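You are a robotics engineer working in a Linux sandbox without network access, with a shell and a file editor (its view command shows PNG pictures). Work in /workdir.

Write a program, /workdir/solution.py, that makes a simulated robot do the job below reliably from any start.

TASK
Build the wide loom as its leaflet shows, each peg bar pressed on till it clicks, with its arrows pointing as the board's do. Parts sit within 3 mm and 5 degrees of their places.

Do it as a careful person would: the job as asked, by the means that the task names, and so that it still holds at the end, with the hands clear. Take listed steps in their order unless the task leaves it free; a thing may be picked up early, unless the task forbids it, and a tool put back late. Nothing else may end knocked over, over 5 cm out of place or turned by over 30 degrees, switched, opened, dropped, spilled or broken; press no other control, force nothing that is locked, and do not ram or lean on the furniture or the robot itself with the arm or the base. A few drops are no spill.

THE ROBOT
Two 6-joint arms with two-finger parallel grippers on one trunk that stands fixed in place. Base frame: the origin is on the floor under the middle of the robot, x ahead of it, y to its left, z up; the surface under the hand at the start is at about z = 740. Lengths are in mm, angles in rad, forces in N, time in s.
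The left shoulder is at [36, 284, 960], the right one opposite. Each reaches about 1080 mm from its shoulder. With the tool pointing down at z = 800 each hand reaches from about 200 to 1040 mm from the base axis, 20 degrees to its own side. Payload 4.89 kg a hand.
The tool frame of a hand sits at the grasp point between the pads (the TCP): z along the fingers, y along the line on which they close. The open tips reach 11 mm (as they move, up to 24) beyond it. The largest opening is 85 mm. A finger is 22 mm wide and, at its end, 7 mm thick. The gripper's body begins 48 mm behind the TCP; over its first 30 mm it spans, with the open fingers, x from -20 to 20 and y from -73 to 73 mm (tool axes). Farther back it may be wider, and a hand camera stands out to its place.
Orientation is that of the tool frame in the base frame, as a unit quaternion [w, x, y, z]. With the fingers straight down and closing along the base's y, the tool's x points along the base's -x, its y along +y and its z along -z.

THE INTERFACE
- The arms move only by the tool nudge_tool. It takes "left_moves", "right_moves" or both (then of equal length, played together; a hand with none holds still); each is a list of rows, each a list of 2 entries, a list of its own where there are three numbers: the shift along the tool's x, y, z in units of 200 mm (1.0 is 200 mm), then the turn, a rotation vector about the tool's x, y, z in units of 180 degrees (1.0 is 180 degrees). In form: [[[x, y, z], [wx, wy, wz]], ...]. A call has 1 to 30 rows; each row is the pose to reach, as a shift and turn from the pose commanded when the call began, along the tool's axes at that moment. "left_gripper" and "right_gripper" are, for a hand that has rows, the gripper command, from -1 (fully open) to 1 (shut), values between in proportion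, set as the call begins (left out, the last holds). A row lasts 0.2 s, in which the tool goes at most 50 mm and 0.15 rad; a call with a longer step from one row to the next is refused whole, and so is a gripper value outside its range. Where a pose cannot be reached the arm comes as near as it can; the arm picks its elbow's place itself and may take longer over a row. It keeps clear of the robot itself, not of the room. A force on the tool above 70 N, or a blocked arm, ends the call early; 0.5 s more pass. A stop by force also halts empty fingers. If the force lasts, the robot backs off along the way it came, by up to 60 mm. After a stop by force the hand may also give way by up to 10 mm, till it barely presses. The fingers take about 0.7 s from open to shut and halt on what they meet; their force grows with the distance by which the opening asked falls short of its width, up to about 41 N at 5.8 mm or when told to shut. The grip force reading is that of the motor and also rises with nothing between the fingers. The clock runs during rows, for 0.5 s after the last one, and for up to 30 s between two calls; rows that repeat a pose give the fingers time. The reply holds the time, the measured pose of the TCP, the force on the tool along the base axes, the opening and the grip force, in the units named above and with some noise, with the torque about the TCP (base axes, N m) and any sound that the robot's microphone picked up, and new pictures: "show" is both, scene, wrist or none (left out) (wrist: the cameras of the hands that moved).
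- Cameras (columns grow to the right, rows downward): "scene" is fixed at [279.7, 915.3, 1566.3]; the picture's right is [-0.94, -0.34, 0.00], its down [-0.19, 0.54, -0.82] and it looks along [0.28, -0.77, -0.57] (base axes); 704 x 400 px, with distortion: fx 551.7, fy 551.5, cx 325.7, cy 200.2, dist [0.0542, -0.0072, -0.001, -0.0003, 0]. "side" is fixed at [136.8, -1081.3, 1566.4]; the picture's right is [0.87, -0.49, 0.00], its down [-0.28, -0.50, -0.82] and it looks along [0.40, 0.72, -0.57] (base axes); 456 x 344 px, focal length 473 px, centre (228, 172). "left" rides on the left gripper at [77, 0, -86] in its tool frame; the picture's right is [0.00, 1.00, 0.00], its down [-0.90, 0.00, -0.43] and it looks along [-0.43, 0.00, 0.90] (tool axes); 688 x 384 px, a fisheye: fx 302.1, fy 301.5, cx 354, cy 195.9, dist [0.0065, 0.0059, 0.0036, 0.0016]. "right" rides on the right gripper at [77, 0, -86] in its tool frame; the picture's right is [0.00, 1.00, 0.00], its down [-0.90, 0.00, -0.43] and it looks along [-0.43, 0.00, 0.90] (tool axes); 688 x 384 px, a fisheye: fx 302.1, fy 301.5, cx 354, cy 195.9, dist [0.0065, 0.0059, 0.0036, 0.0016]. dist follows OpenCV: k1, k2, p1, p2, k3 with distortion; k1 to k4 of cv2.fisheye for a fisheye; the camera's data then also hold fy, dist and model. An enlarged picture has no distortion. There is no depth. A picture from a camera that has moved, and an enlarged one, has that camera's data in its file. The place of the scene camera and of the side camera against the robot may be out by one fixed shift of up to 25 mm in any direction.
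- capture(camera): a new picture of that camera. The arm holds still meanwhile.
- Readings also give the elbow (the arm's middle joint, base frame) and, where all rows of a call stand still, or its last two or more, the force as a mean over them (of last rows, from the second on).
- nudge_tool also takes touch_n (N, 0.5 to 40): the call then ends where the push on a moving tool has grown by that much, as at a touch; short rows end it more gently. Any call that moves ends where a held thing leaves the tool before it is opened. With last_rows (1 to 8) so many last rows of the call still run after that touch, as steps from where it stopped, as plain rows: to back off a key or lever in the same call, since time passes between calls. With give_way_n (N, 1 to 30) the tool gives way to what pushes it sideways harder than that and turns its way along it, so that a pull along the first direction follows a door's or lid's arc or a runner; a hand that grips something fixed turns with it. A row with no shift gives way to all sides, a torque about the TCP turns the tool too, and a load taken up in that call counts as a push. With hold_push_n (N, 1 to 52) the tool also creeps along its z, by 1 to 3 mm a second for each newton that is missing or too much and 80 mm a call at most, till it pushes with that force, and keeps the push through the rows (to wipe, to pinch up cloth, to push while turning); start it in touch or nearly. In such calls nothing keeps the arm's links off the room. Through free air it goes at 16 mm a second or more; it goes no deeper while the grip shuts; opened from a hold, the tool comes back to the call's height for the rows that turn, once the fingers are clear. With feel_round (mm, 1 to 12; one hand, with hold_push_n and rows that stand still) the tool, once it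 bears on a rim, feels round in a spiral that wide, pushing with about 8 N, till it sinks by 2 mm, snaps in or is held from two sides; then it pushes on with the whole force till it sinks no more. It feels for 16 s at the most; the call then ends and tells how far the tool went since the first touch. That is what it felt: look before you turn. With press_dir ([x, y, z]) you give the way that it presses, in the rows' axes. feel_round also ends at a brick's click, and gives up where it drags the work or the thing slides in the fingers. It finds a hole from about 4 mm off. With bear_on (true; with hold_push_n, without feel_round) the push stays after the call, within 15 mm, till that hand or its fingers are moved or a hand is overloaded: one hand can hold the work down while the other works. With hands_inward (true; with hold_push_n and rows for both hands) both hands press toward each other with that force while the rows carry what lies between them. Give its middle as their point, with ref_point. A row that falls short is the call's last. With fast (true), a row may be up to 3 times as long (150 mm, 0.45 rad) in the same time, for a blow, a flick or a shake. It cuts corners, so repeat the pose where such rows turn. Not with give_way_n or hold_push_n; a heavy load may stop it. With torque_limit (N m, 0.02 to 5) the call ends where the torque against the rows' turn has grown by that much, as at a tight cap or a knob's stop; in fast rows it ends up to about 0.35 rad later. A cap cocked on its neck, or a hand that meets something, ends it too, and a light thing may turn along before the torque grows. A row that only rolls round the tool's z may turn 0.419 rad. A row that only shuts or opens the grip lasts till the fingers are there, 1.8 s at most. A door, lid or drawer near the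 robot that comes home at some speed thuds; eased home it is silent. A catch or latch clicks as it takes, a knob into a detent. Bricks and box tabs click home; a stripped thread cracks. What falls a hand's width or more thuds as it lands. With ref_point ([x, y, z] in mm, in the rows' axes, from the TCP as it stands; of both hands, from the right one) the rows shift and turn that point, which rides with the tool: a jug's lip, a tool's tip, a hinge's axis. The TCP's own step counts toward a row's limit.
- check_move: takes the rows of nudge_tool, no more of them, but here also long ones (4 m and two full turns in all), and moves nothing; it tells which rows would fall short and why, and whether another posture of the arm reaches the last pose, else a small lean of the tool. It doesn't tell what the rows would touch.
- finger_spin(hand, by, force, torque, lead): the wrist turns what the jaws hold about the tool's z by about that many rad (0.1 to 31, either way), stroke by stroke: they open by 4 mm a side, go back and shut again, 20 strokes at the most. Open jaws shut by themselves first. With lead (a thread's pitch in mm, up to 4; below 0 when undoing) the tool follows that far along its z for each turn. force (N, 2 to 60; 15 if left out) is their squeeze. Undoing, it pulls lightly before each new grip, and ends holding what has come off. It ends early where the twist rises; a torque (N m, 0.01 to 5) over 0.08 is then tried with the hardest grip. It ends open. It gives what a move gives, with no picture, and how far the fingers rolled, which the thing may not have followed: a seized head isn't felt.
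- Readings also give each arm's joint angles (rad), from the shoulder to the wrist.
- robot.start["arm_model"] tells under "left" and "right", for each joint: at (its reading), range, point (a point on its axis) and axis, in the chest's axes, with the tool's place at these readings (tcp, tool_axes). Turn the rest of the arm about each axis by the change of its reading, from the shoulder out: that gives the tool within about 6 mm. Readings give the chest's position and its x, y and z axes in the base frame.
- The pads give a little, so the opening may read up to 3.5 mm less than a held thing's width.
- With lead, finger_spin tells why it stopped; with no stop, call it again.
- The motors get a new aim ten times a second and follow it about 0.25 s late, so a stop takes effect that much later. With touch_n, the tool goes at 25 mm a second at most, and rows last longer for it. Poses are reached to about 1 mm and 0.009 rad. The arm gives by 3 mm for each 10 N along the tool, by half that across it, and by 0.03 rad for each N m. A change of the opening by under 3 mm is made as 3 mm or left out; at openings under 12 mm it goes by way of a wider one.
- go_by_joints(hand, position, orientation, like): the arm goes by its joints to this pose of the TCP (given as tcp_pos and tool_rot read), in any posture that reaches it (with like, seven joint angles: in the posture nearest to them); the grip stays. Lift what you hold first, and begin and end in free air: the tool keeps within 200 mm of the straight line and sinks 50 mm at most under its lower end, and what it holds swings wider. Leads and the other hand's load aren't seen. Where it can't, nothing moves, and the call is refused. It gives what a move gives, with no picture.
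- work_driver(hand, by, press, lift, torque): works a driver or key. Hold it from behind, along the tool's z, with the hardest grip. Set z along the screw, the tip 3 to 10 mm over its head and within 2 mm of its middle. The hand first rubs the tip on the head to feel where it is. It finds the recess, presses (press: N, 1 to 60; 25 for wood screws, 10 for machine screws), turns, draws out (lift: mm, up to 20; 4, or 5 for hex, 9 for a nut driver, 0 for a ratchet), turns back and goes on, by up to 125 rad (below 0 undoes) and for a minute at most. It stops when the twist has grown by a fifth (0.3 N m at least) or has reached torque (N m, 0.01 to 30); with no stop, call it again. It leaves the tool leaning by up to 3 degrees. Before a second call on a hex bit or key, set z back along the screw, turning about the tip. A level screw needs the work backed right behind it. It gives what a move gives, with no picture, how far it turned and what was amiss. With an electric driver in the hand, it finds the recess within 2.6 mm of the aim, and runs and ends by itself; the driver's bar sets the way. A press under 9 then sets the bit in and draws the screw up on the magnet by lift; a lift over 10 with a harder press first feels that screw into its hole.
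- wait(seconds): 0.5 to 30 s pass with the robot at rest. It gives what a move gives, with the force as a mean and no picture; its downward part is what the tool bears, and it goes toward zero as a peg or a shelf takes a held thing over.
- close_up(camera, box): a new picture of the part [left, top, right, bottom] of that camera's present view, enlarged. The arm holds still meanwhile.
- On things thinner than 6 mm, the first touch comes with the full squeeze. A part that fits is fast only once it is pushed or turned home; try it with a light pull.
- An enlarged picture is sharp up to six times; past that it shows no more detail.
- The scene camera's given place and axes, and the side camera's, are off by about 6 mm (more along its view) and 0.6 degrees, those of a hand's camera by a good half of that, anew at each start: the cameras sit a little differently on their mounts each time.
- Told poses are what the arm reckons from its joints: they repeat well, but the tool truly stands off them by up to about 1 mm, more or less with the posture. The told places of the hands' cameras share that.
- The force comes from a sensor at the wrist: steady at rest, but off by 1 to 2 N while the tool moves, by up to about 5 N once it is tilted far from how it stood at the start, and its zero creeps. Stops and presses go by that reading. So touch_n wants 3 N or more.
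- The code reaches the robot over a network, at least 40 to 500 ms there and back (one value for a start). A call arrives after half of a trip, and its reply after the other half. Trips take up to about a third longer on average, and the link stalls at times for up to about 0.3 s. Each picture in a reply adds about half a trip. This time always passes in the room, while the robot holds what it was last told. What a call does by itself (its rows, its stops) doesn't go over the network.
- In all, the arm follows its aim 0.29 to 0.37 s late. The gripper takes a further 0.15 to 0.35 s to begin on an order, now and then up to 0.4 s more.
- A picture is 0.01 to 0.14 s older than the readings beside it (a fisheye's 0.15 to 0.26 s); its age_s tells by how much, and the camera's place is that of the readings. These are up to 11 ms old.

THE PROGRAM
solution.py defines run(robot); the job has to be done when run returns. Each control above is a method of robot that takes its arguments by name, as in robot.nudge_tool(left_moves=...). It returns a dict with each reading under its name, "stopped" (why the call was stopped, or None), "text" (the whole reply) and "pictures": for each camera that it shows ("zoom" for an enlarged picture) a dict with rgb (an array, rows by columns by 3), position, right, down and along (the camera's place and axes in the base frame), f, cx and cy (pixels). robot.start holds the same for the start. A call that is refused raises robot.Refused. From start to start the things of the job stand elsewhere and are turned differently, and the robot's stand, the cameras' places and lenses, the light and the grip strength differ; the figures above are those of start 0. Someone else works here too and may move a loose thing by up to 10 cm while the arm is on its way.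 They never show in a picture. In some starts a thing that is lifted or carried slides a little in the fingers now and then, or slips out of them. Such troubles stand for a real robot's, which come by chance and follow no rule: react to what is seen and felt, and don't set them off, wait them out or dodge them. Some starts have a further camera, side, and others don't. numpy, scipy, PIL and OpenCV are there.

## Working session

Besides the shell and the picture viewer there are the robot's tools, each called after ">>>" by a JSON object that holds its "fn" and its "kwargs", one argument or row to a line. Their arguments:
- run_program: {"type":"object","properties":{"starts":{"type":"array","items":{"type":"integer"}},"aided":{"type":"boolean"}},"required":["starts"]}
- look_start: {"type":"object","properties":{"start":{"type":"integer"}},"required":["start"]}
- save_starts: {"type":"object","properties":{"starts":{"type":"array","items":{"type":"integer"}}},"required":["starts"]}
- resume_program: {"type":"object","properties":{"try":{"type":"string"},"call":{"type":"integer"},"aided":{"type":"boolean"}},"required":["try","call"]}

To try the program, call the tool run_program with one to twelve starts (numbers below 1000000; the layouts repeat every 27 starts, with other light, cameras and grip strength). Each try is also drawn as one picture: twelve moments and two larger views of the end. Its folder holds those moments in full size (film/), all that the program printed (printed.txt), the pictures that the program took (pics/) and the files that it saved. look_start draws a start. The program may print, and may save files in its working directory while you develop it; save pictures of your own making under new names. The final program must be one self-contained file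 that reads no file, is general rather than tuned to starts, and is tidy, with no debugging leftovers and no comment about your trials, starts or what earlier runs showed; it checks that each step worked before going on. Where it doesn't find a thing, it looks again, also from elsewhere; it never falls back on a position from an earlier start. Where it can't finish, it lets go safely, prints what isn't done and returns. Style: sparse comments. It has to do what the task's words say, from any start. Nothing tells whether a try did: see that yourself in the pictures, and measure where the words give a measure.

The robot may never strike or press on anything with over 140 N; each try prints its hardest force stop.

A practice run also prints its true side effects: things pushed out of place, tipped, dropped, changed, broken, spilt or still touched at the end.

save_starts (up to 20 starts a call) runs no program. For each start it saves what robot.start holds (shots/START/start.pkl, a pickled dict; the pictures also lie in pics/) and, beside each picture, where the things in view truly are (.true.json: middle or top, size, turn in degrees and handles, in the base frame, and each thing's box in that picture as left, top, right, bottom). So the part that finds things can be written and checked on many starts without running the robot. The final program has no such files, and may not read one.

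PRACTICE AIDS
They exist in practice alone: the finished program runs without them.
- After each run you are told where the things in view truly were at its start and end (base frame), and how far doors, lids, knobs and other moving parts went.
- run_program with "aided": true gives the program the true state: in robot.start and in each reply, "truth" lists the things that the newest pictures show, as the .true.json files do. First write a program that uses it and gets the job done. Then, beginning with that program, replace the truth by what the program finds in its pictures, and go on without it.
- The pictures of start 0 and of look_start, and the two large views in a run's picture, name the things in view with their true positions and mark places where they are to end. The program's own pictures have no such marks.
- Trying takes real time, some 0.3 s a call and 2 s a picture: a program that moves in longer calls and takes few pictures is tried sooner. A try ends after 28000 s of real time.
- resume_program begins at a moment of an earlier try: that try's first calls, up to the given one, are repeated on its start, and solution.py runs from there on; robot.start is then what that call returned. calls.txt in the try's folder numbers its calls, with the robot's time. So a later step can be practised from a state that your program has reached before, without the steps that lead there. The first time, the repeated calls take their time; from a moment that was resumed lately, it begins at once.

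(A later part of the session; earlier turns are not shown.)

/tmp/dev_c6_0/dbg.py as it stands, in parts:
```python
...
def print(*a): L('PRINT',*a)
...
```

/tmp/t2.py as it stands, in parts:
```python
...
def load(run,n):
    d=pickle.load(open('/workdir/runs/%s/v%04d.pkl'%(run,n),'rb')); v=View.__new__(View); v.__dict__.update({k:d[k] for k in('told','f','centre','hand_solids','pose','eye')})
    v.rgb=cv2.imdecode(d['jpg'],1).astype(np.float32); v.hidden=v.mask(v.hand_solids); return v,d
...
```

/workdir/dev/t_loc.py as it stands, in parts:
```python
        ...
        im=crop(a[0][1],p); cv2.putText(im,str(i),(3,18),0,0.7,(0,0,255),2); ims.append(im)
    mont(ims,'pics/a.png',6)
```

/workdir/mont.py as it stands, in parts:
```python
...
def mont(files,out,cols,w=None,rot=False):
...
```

View /workdir/runs/038_start146/film.png

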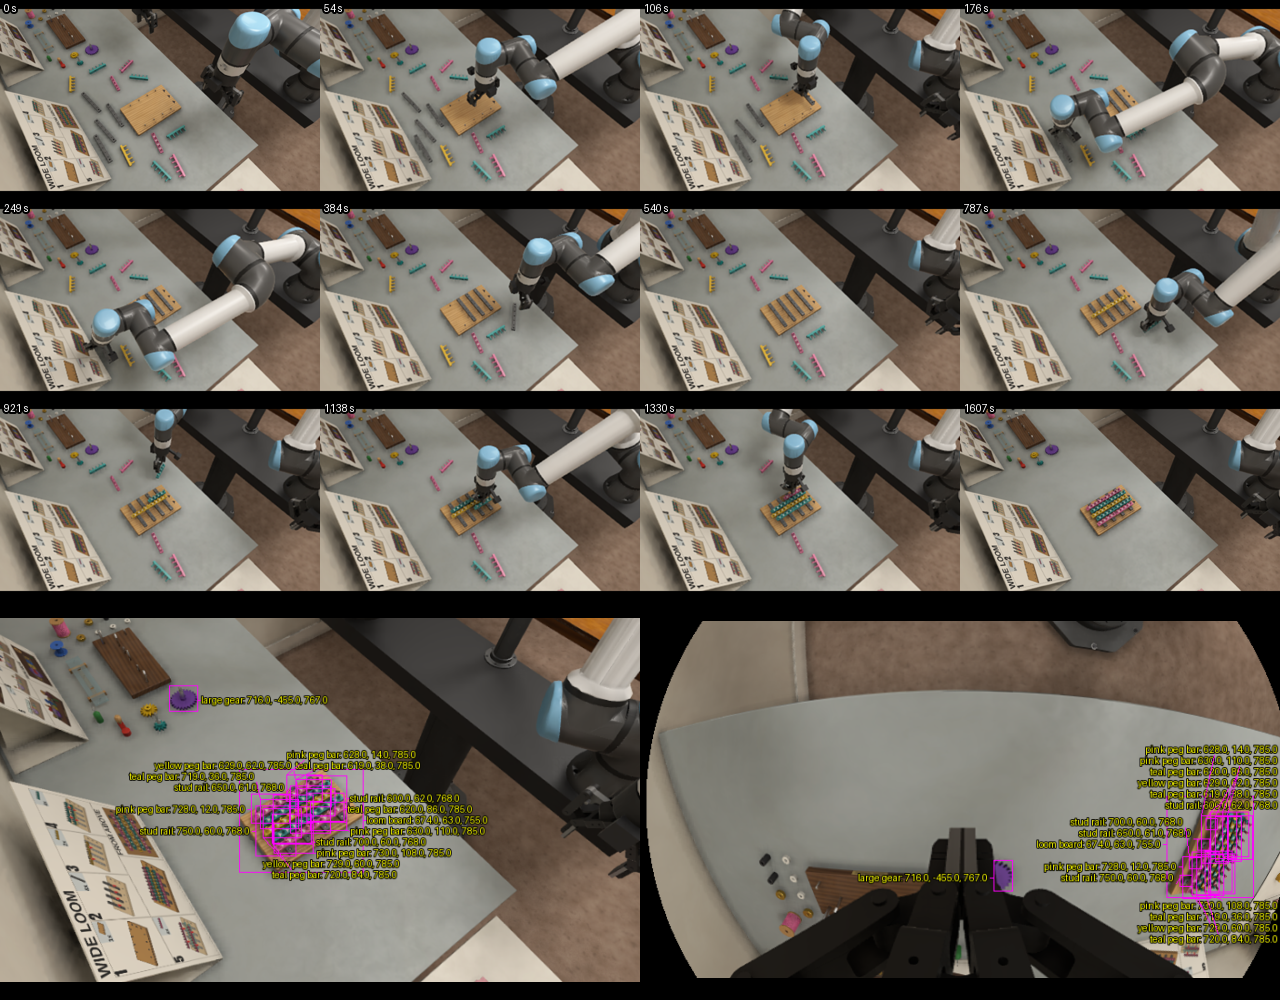

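```bash
cd /workdir; awk '$2>215 && $2<520' runs/038_start146/calls.txt | awk '{printf "%s:%s:%s  ", $1,$2,substr($4,1,1)} END{print ""}'; ls runs/038_start146/pics | grep png | sed -n 20,70p | tr '\n' ' '; cat mont.py; cat runs/038_start146/pics/$(ls runs/038_start146/pics | grep json | sed -n 40p)
```

```text
100:215.7:n  101:218.5:n  102:220.1:n  103:221.7:n  104:223.9:n  105:227.7:n  106:231.3:n  107:233.5:n  108:233.7:c  109:239.2:n  110:239.4:c  111:244.4:n  112:244.5:c  113:248.6:n  114:250.1:n  115:253.1:n  116:253.3:c  117:254.8:n  118:257.5:n  119:259.1:n  120:260.7:n  121:262.7:n  122:266.6:n  123:270.1:n  124:271.9:n  125:272.1:c  126:277.6:n  127:277.8:c  128:282.6:n  129:282.8:c  130:286.2:n  131:287.8:n  132:290.8:n  133:291.0:c  134:292.4:n  135:295.2:n  136:296.8:n  137:298.4:n  138:300.6:n  139:304.6:n  140:308.4:n  141:310.1:n  142:310.3:c  143:315.0:n  144:315.1:c  145:319.9:n  146:320.1:c  147:323.2:n  148:324.8:n  149:327.8:n  150:327.9:c  151:329.4:n  152:332.2:n  153:333.7:n  154:335.3:n  155:339.9:n  156:344.1:n  157:347.2:n  158:348.4:n  159:350.2:n  160:354.9:n  161:356.9:n  162:357.2:c  163:361.4:n  164:362.9:n  165:365.7:n  166:365.9:c  167:367.3:n  168:370.1:n  169:371.7:n  170:373.3:n  171:375.1:n  172:377.8:n  173:379.6:n  174:379.7:c  175:384.4:n  176:384.6:c  177:389.5:n  178:389.7:c  179:393.8:n  180:397.1:n  181:398.9:n  182:401.7:n  183:401.9:c  184:403.4:n  185:406.2:n  186:407.8:n  187:409.3:n  188:412.5:n  189:412.7:c  190:414.2:n  191:417.6:n  192:418.8:n  193:423.6:n  194:428.1:n  195:429.7:n  196:429.9:c  197:434.0:n  198:434.2:c  199:440.1:n  200:443.7:n  201:445.9:n  202:446.0:c  203:449.8:n  204:449.9:c  205:454.4:n  206:454.6:c  207:458.1:n  208:461.1:n  209:461.2:c  210:465.1:n  211:465.2:c  212:470.1:n  213:470.2:c  214:475.2:n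  215:475.4:c  216:483.5:n  217:487.7:n  218:487.8:c  219:493.8:n  220:493.9:c  221:499.4:n  222:499.5:c  223:506.0:n  224:507.8:n  225:509.6:n  226:509.7:c  227:511.2:n  228:512.8:n  229:515.6:n  230:517.0:n  231:518.6:n  
049_zoom.png 059_zoom.png 062_zoom.png 067_zoom.png 071_zoom.png 076_zoom.png 083_zoom.png 087_zoom.png 092_zoom.png 096_zoom.png 100_zoom.png 107_zoom.png 111_zoom.png 116_zoom.png 119_zoom.png 124_zoom.png 135_zoom.png 137_zoom.png 139_zoom.png 144_zoom.png 154_zoom.png 157_zoom.png 159_zoom.png 163_zoom.png 174_zoom.png 176_zoom.png 178_zoom.png 183_zoom.png 196_zoom.png 201_zoom.png 209_zoom.png 212_zoom.png 214_zoom.png 219_zoom.png 226_zoom.png 234_zoom.png 236_zoom.png 240_zoom.png 242_zoom.png 245_zoom.png 248_zoom.png 250_zoom.png 252_zoom.png 254_zoom.png 258_zoom.png 260_zoom.png 262_zoom.png 267_zoom.png 274_zoom.png 277_zoom.png 282_zoom.png import cv2,sys,numpy as np
def mont(files,out,cols,w=None,rot=False):
    ims=[cv2.imread(f) if isinstance(f,str) else f for f in files]
    if rot: ims=[i[::-1,::-1] for i in ims]
    if w: ims=[cv2.resize(i,(w,int(i.shape[0]*w/i.shape[1])),interpolation=cv2.INTER_AREA) for i in ims]
    H=max(i.shape[0] for i in ims);W=max(i.shape[1] for i in ims)
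    rows=(len(ims)+cols-1)//cols
    o=np.zeros((H*rows,W*cols,3),np.uint8)
    for k,i in enumerate(ims):
        o[k//cols*H:k//cols*H+i.shape[0],k%cols*W:k%cols*W+i.shape[1]]=i
    cv2.imwrite(out,o)
if __name__=='__main__':
    mont(sys.argv[4:],sys.argv[1],int(sys.argv[2]),int(sys.argv[3]) or None)
{"position": [858.7, 40.2, 986.1], "right": [-0.9854, 0.17, -0.0045], "down": [0.1515, 0.8896, 0.4309], "along": [0.0773, 0.4239, -0.9023], "f": 383.4, "cx": 343.9, "cy": 354.5, "age_s": 0.182}
```

```bash
cd /workdir; python3 - <<'EOF'
import glob,json,cv2,re,numpy as np
from mont import mont
fs=sorted(glob.glob('runs/038_start146/pics/*_zoom.png'))
calls=[l.split() for l in open('runs/038_start146/calls.txt')]
cu=[c for c in calls if c[3]=='close_up']
print(len(fs),len(cu))
ims=[]
for i,f in enumerate(fs[:62]):
    j=json.load(open(f[:-4]+'.json'))
    print(f[-12:],cu[i][:2],j['position'],j['along'])
EOF
```

```text
133 133
004_zoom.png ['3', '5.9'] [422.5, 229.7, 1136.0] [0.4305, 0.0018, -0.9026]
006_zoom.png ['5', '9.2'] [682.3, 230.2, 1124.2] [0.547, 0.0005, -0.8371]
010_zoom.png ['8', '16.2'] [422.3, -229.1, 1135.1] [0.431, 0.0024, -0.9024]
013_zoom.png ['10', '19.4'] [682.1, -229.3, 1122.8] [0.5448, -0.0014, -0.8386]
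016_zoom.png ['12', '24.7'] [552.4, 54.5, 1056.9] [0.4327, 0.0066, -0.9016]
018_zoom.png ['14', '28.9'] [648.6, 75.6, 985.4] [-0.0001, -0.4271, -0.9042]
021_zoom.png ['16', '33.1'] [637.4, 54.8, 944.2] [0.4289, -0.003, -0.9034]
023_zoom.png ['18', '37.3'] [649.1, 31.8, 986.0] [0.0032, 0.4338, -0.901]
026_zoom.png ['20', '40.4'] [678.2, 4.7, 975.1] [-0.331, 0.2791, -0.9014]
030_zoom.png ['23', '50.1'] [558.9, 62.2, 1056.0] [0.4288, 0.005, -0.9033]
033_zoom.png ['25', '54.3'] [654.4, 41.2, 985.7] [-0.0012, 0.4317, -0.902]
035_zoom.png ['27', '58.6'] [641.7, 63.0, 946.8] [0.434, -0.0021, -0.9009]
038_zoom.png ['29', '62.8'] [655.0, 83.2, 986.5] [-0.0016, -0.4218, -0.9067]
040_zoom.png ['31', '65.8'] [682.4, 111.9, 975.2] [-0.332, -0.2782, -0.9013]
044_zoom.png ['34', '81.8'] [813.7, -168.4, 956.7] [0.4113, 0.1419, -0.9004]
049_zoom.png ['38', '91.1'] [879.1, -64.5, 883.0] [0.0549, -0.4267, -0.9028]
059_zoom.png ['45', '105.8'] [597.4, -12.6, 922.1] [0.011, 0.4325, -0.9016]
062_zoom.png ['48', '110.6'] [598.3, -12.0, 886.8] [0.0075, 0.4144, -0.91]
067_zoom.png ['52', '118.9'] [597.3, -13.1, 889.2] [0.0092, 0.4291, -0.9032]
071_zoom.png ['55', '129.4'] [761.2, 27.5, 956.3] [0.3779, -0.2074, -0.9024]
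076_zoom.png ['59', '137.5'] [833.6, 63.7, 883.8] [-0.0099, -0.4286, -0.9035]
083_zoom.png ['65', '147.8'] [650.1, 139.6, 924.0] [-0.0036, -0.4332, -0.9013]
087_zoom.png ['68', '152.7'] [650.7, 138.1, 887.8] [-0.0064, -0.4233, -0.9059]
092_zoom.png ['72', '160.8'] [650.5, 137.2, 891.5] [-0.0063, -0.4217, -0.9067]
096_zoom.png ['75', '166.3'] [796.6, 81.6, 934.3] [0.5502, -0.2529, -0.7958]
100_zoom.png ['79', '174.8'] [897.4, 131.4, 863.6] [0.0735, -0.6412, -0.7639]
107_zoom.png ['85', '185.3'] [701.8, 162.5, 903.4] [-0.0185, -0.6538, -0.7565]
111_zoom.png ['88', '190.2'] [701.2, 162.5, 865.9] [-0.0146, -0.6472, -0.7622]
116_zoom.png ['92', '198.8'] [701.4, 166.8, 868.0] [-0.0114, -0.65, -0.7599]
119_zoom.png ['95', '204.9'] [842.1, 138.3, 934.5] [0.5714, -0.2086, -0.7937]
124_zoom.png ['99', '214.2'] [946.8, 197.5, 865.3] [0.1055, -0.6464, -0.7556]
135_zoom.png ['108', '233.7'] [866.3, 34.9, 985.5] [0.0731, 0.4281, -0.9007]
137_zoom.png ['110', '239.4'] [797.4, 153.9, 986.6] [0.4003, -0.1425, -0.9052]
139_zoom.png ['112', '244.5'] [926.9, 202.1, 986.1] [-0.2175, -0.3716, -0.9026]
144_zoom.png ['116', '253.3'] [948.7, 201.2, 865.2] [0.0887, -0.655, -0.7504]
154_zoom.png ['125', '272.1'] [858.7, 40.2, 986.1] [0.0773, 0.4239, -0.9023]
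157_zoom.png ['127', '277.8'] [790.0, 158.3, 986.0] [0.4034, -0.1401, -0.9042]
159_zoom.png ['129', '282.8'] [918.3, 206.2, 986.2] [-0.2147, -0.3705, -0.9037]
163_zoom.png ['133', '291.0'] [955.0, 179.7, 885.6] [0.1276, -0.4701, -0.8733]
174_zoom.png ['142', '310.3'] [834.4, 43.6, 986.7] [0.0775, 0.4236, -0.9025]
176_zoom.png ['144', '315.1'] [767.4, 162.4, 986.7] [0.401, -0.1419, -0.905]
178_zoom.png ['146', '320.1'] [895.8, 208.8, 986.3] [-0.2168, -0.3656, -0.9052]
183_zoom.png ['150', '327.9'] [935.4, 189.1, 885.5] [0.0048, -0.4472, -0.8944]
196_zoom.png ['162', '357.2'] [429.5, 265.9, 956.0] [0.3982, -0.1654, -0.9023]
201_zoom.png ['166', '365.9'] [464.6, 169.1, 884.4] [0.2188, 0.3711, -0.9025]
209_zoom.png ['174', '379.7'] [526.2, 116.2, 985.7] [0.1058, 0.4221, -0.9003]
212_zoom.png ['176', '384.6'] [466.4, 239.9, 986.5] [0.3933, -0.1719, -0.9032]
214_zoom.png ['178', '389.7'] [598.8, 278.5, 985.9] [-0.2429, -0.3537, -0.9032]
219_zoom.png ['183', '401.9'] [474.7, 162.1, 884.4] [0.3093, 0.3045, -0.9009]
226_zoom.png ['189', '412.7'] [748.1, -16.3, 925.2] [0.007, 0.4244, -0.9054]
234_zoom.png ['196', '429.9'] [568.8, -56.9, 1015.3] [0.3499, 0.2522, -0.9023]
236_zoom.png ['198', '434.2'] [762.0, -45.5, 1016.0] [0.3787, 0.2017, -0.9032]
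240_zoom.png ['202', '446.0'] [572.6, 136.1, 1018.2] [0.3349, 0.2707, -0.9026]
242_zoom.png ['204', '449.9'] [754.5, 228.0, 1015.2] [0.4114, -0.1212, -0.9034]
245_zoom.png ['206', '454.6'] [881.8, 142.0, 971.8] [0.3616, -0.5678, -0.7395]
248_zoom.png ['209', '461.2'] [866.9, 140.5, 999.8] [0.4744, 0.2748, -0.8363]
250_zoom.png ['211', '465.2'] [596.0, -22.1, 986.4] [0.1612, 0.4003, -0.9021]
252_zoom.png ['213', '470.2'] [554.4, 108.6, 986.3] [0.3621, -0.2287, -0.9037]
254_zoom.png ['215', '475.4'] [690.8, 126.5, 986.6] [-0.2943, -0.3124, -0.9033]
258_zoom.png ['218', '487.8'] [768.9, -28.5, 986.4] [-0.0886, 0.4246, -0.9011]
260_zoom.png ['220', '493.9'] [670.7, 101.9, 985.8] [0.3808, -0.2023, -0.9023]
262_zoom.png ['222', '499.5'] [805.4, 130.7, 985.4] [-0.2691, -0.338, -0.9018]
```

```bash
cd /workdir; python3 - <<'EOF'
import cv2
from mont import mont
ims=[]
for n in (124,137,144,157,163,176,183,201,212,219,226,234,250,252,258,260):
    im=cv2.imread('runs/038_start146/pics/%03d_zoom.png'%n); im=cv2.resize(im,(400,int(400*im.shape[0]/im.shape[1])))[:400]
    cv2.putText(im,str(n),(5,22),0,0.7,(0,0,255),2); ims.append(im)
mont(ims,'pics/a.png',4)
EOF
awk '$1>=231 && $1<=275' runs/038_start146/calls.txt | awk '{printf "%s:%s:%s  ", $1,$2,substr($4,1,1)} END{print ""}'
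```

```text
231:518.6:n  232:520.1:n  233:520.3:c  234:521.8:n  235:525.0:n  236:525.2:c  237:526.7:n  238:531.3:n  239:532.6:n  240:534.4:n  241:534.6:c  242:539.6:n  243:544.2:n  244:544.4:c  245:548.0:n  246:551.2:n  247:551.4:c  248:552.9:n  249:554.5:n  250:557.3:n  251:559.5:n  252:561.1:n  253:564.5:n  254:567.7:n  255:571.9:n  256:575.0:n  257:576.3:n  258:578.1:n  259:581.5:n  260:584.9:n  261:585.1:c  262:590.1:n  263:592.2:n  264:592.4:c  265:593.9:n  266:596.7:n  267:598.7:n  268:600.3:n  269:604.5:n  270:604.7:c  271:606.2:n  272:608.8:n  273:608.9:c  274:610.5:n  275:614.3:n  
```

View /workdir/pics/a.png

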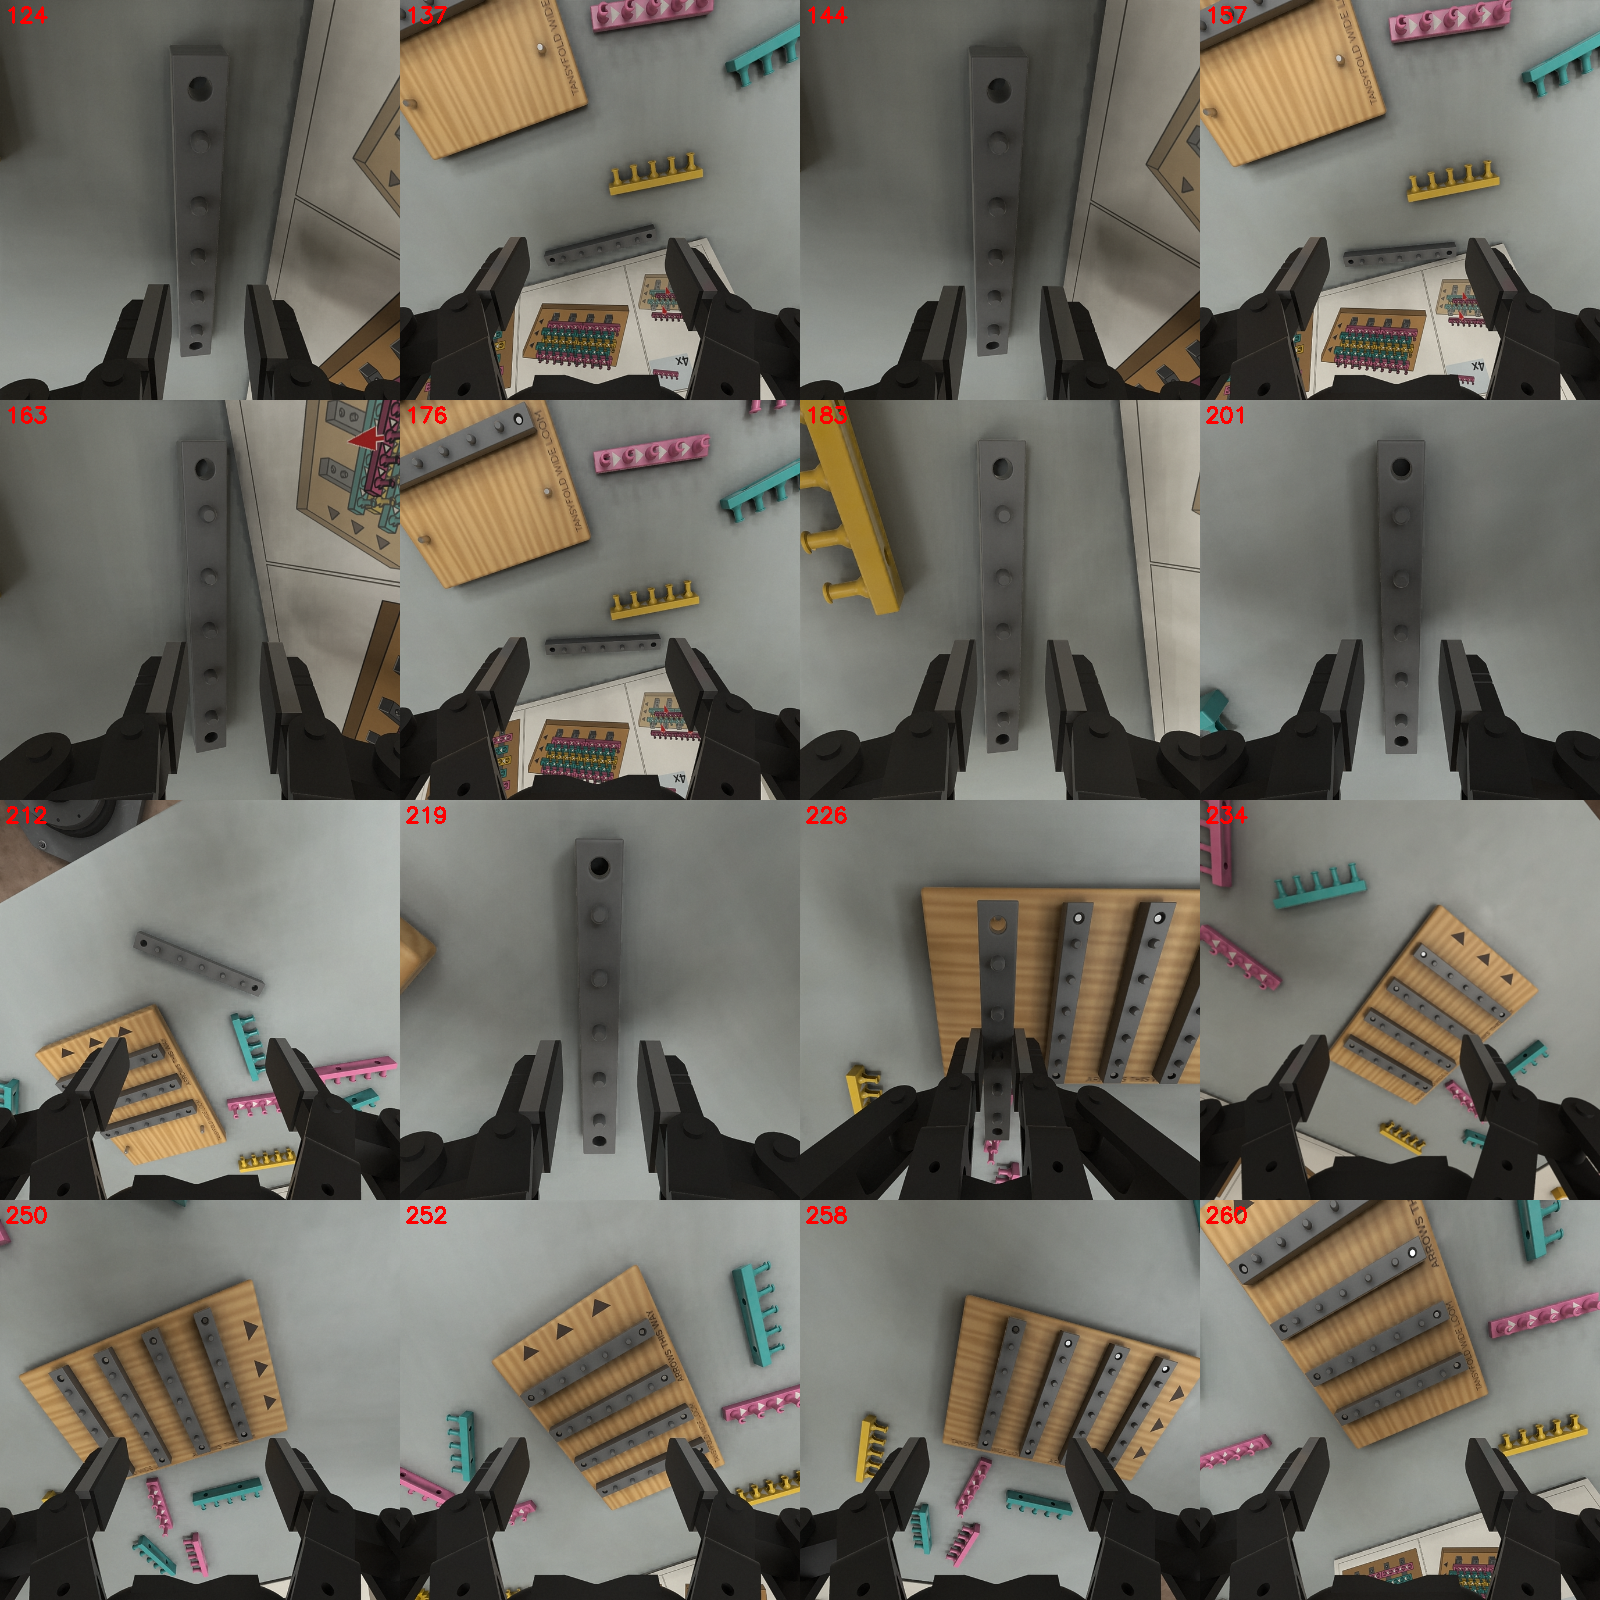

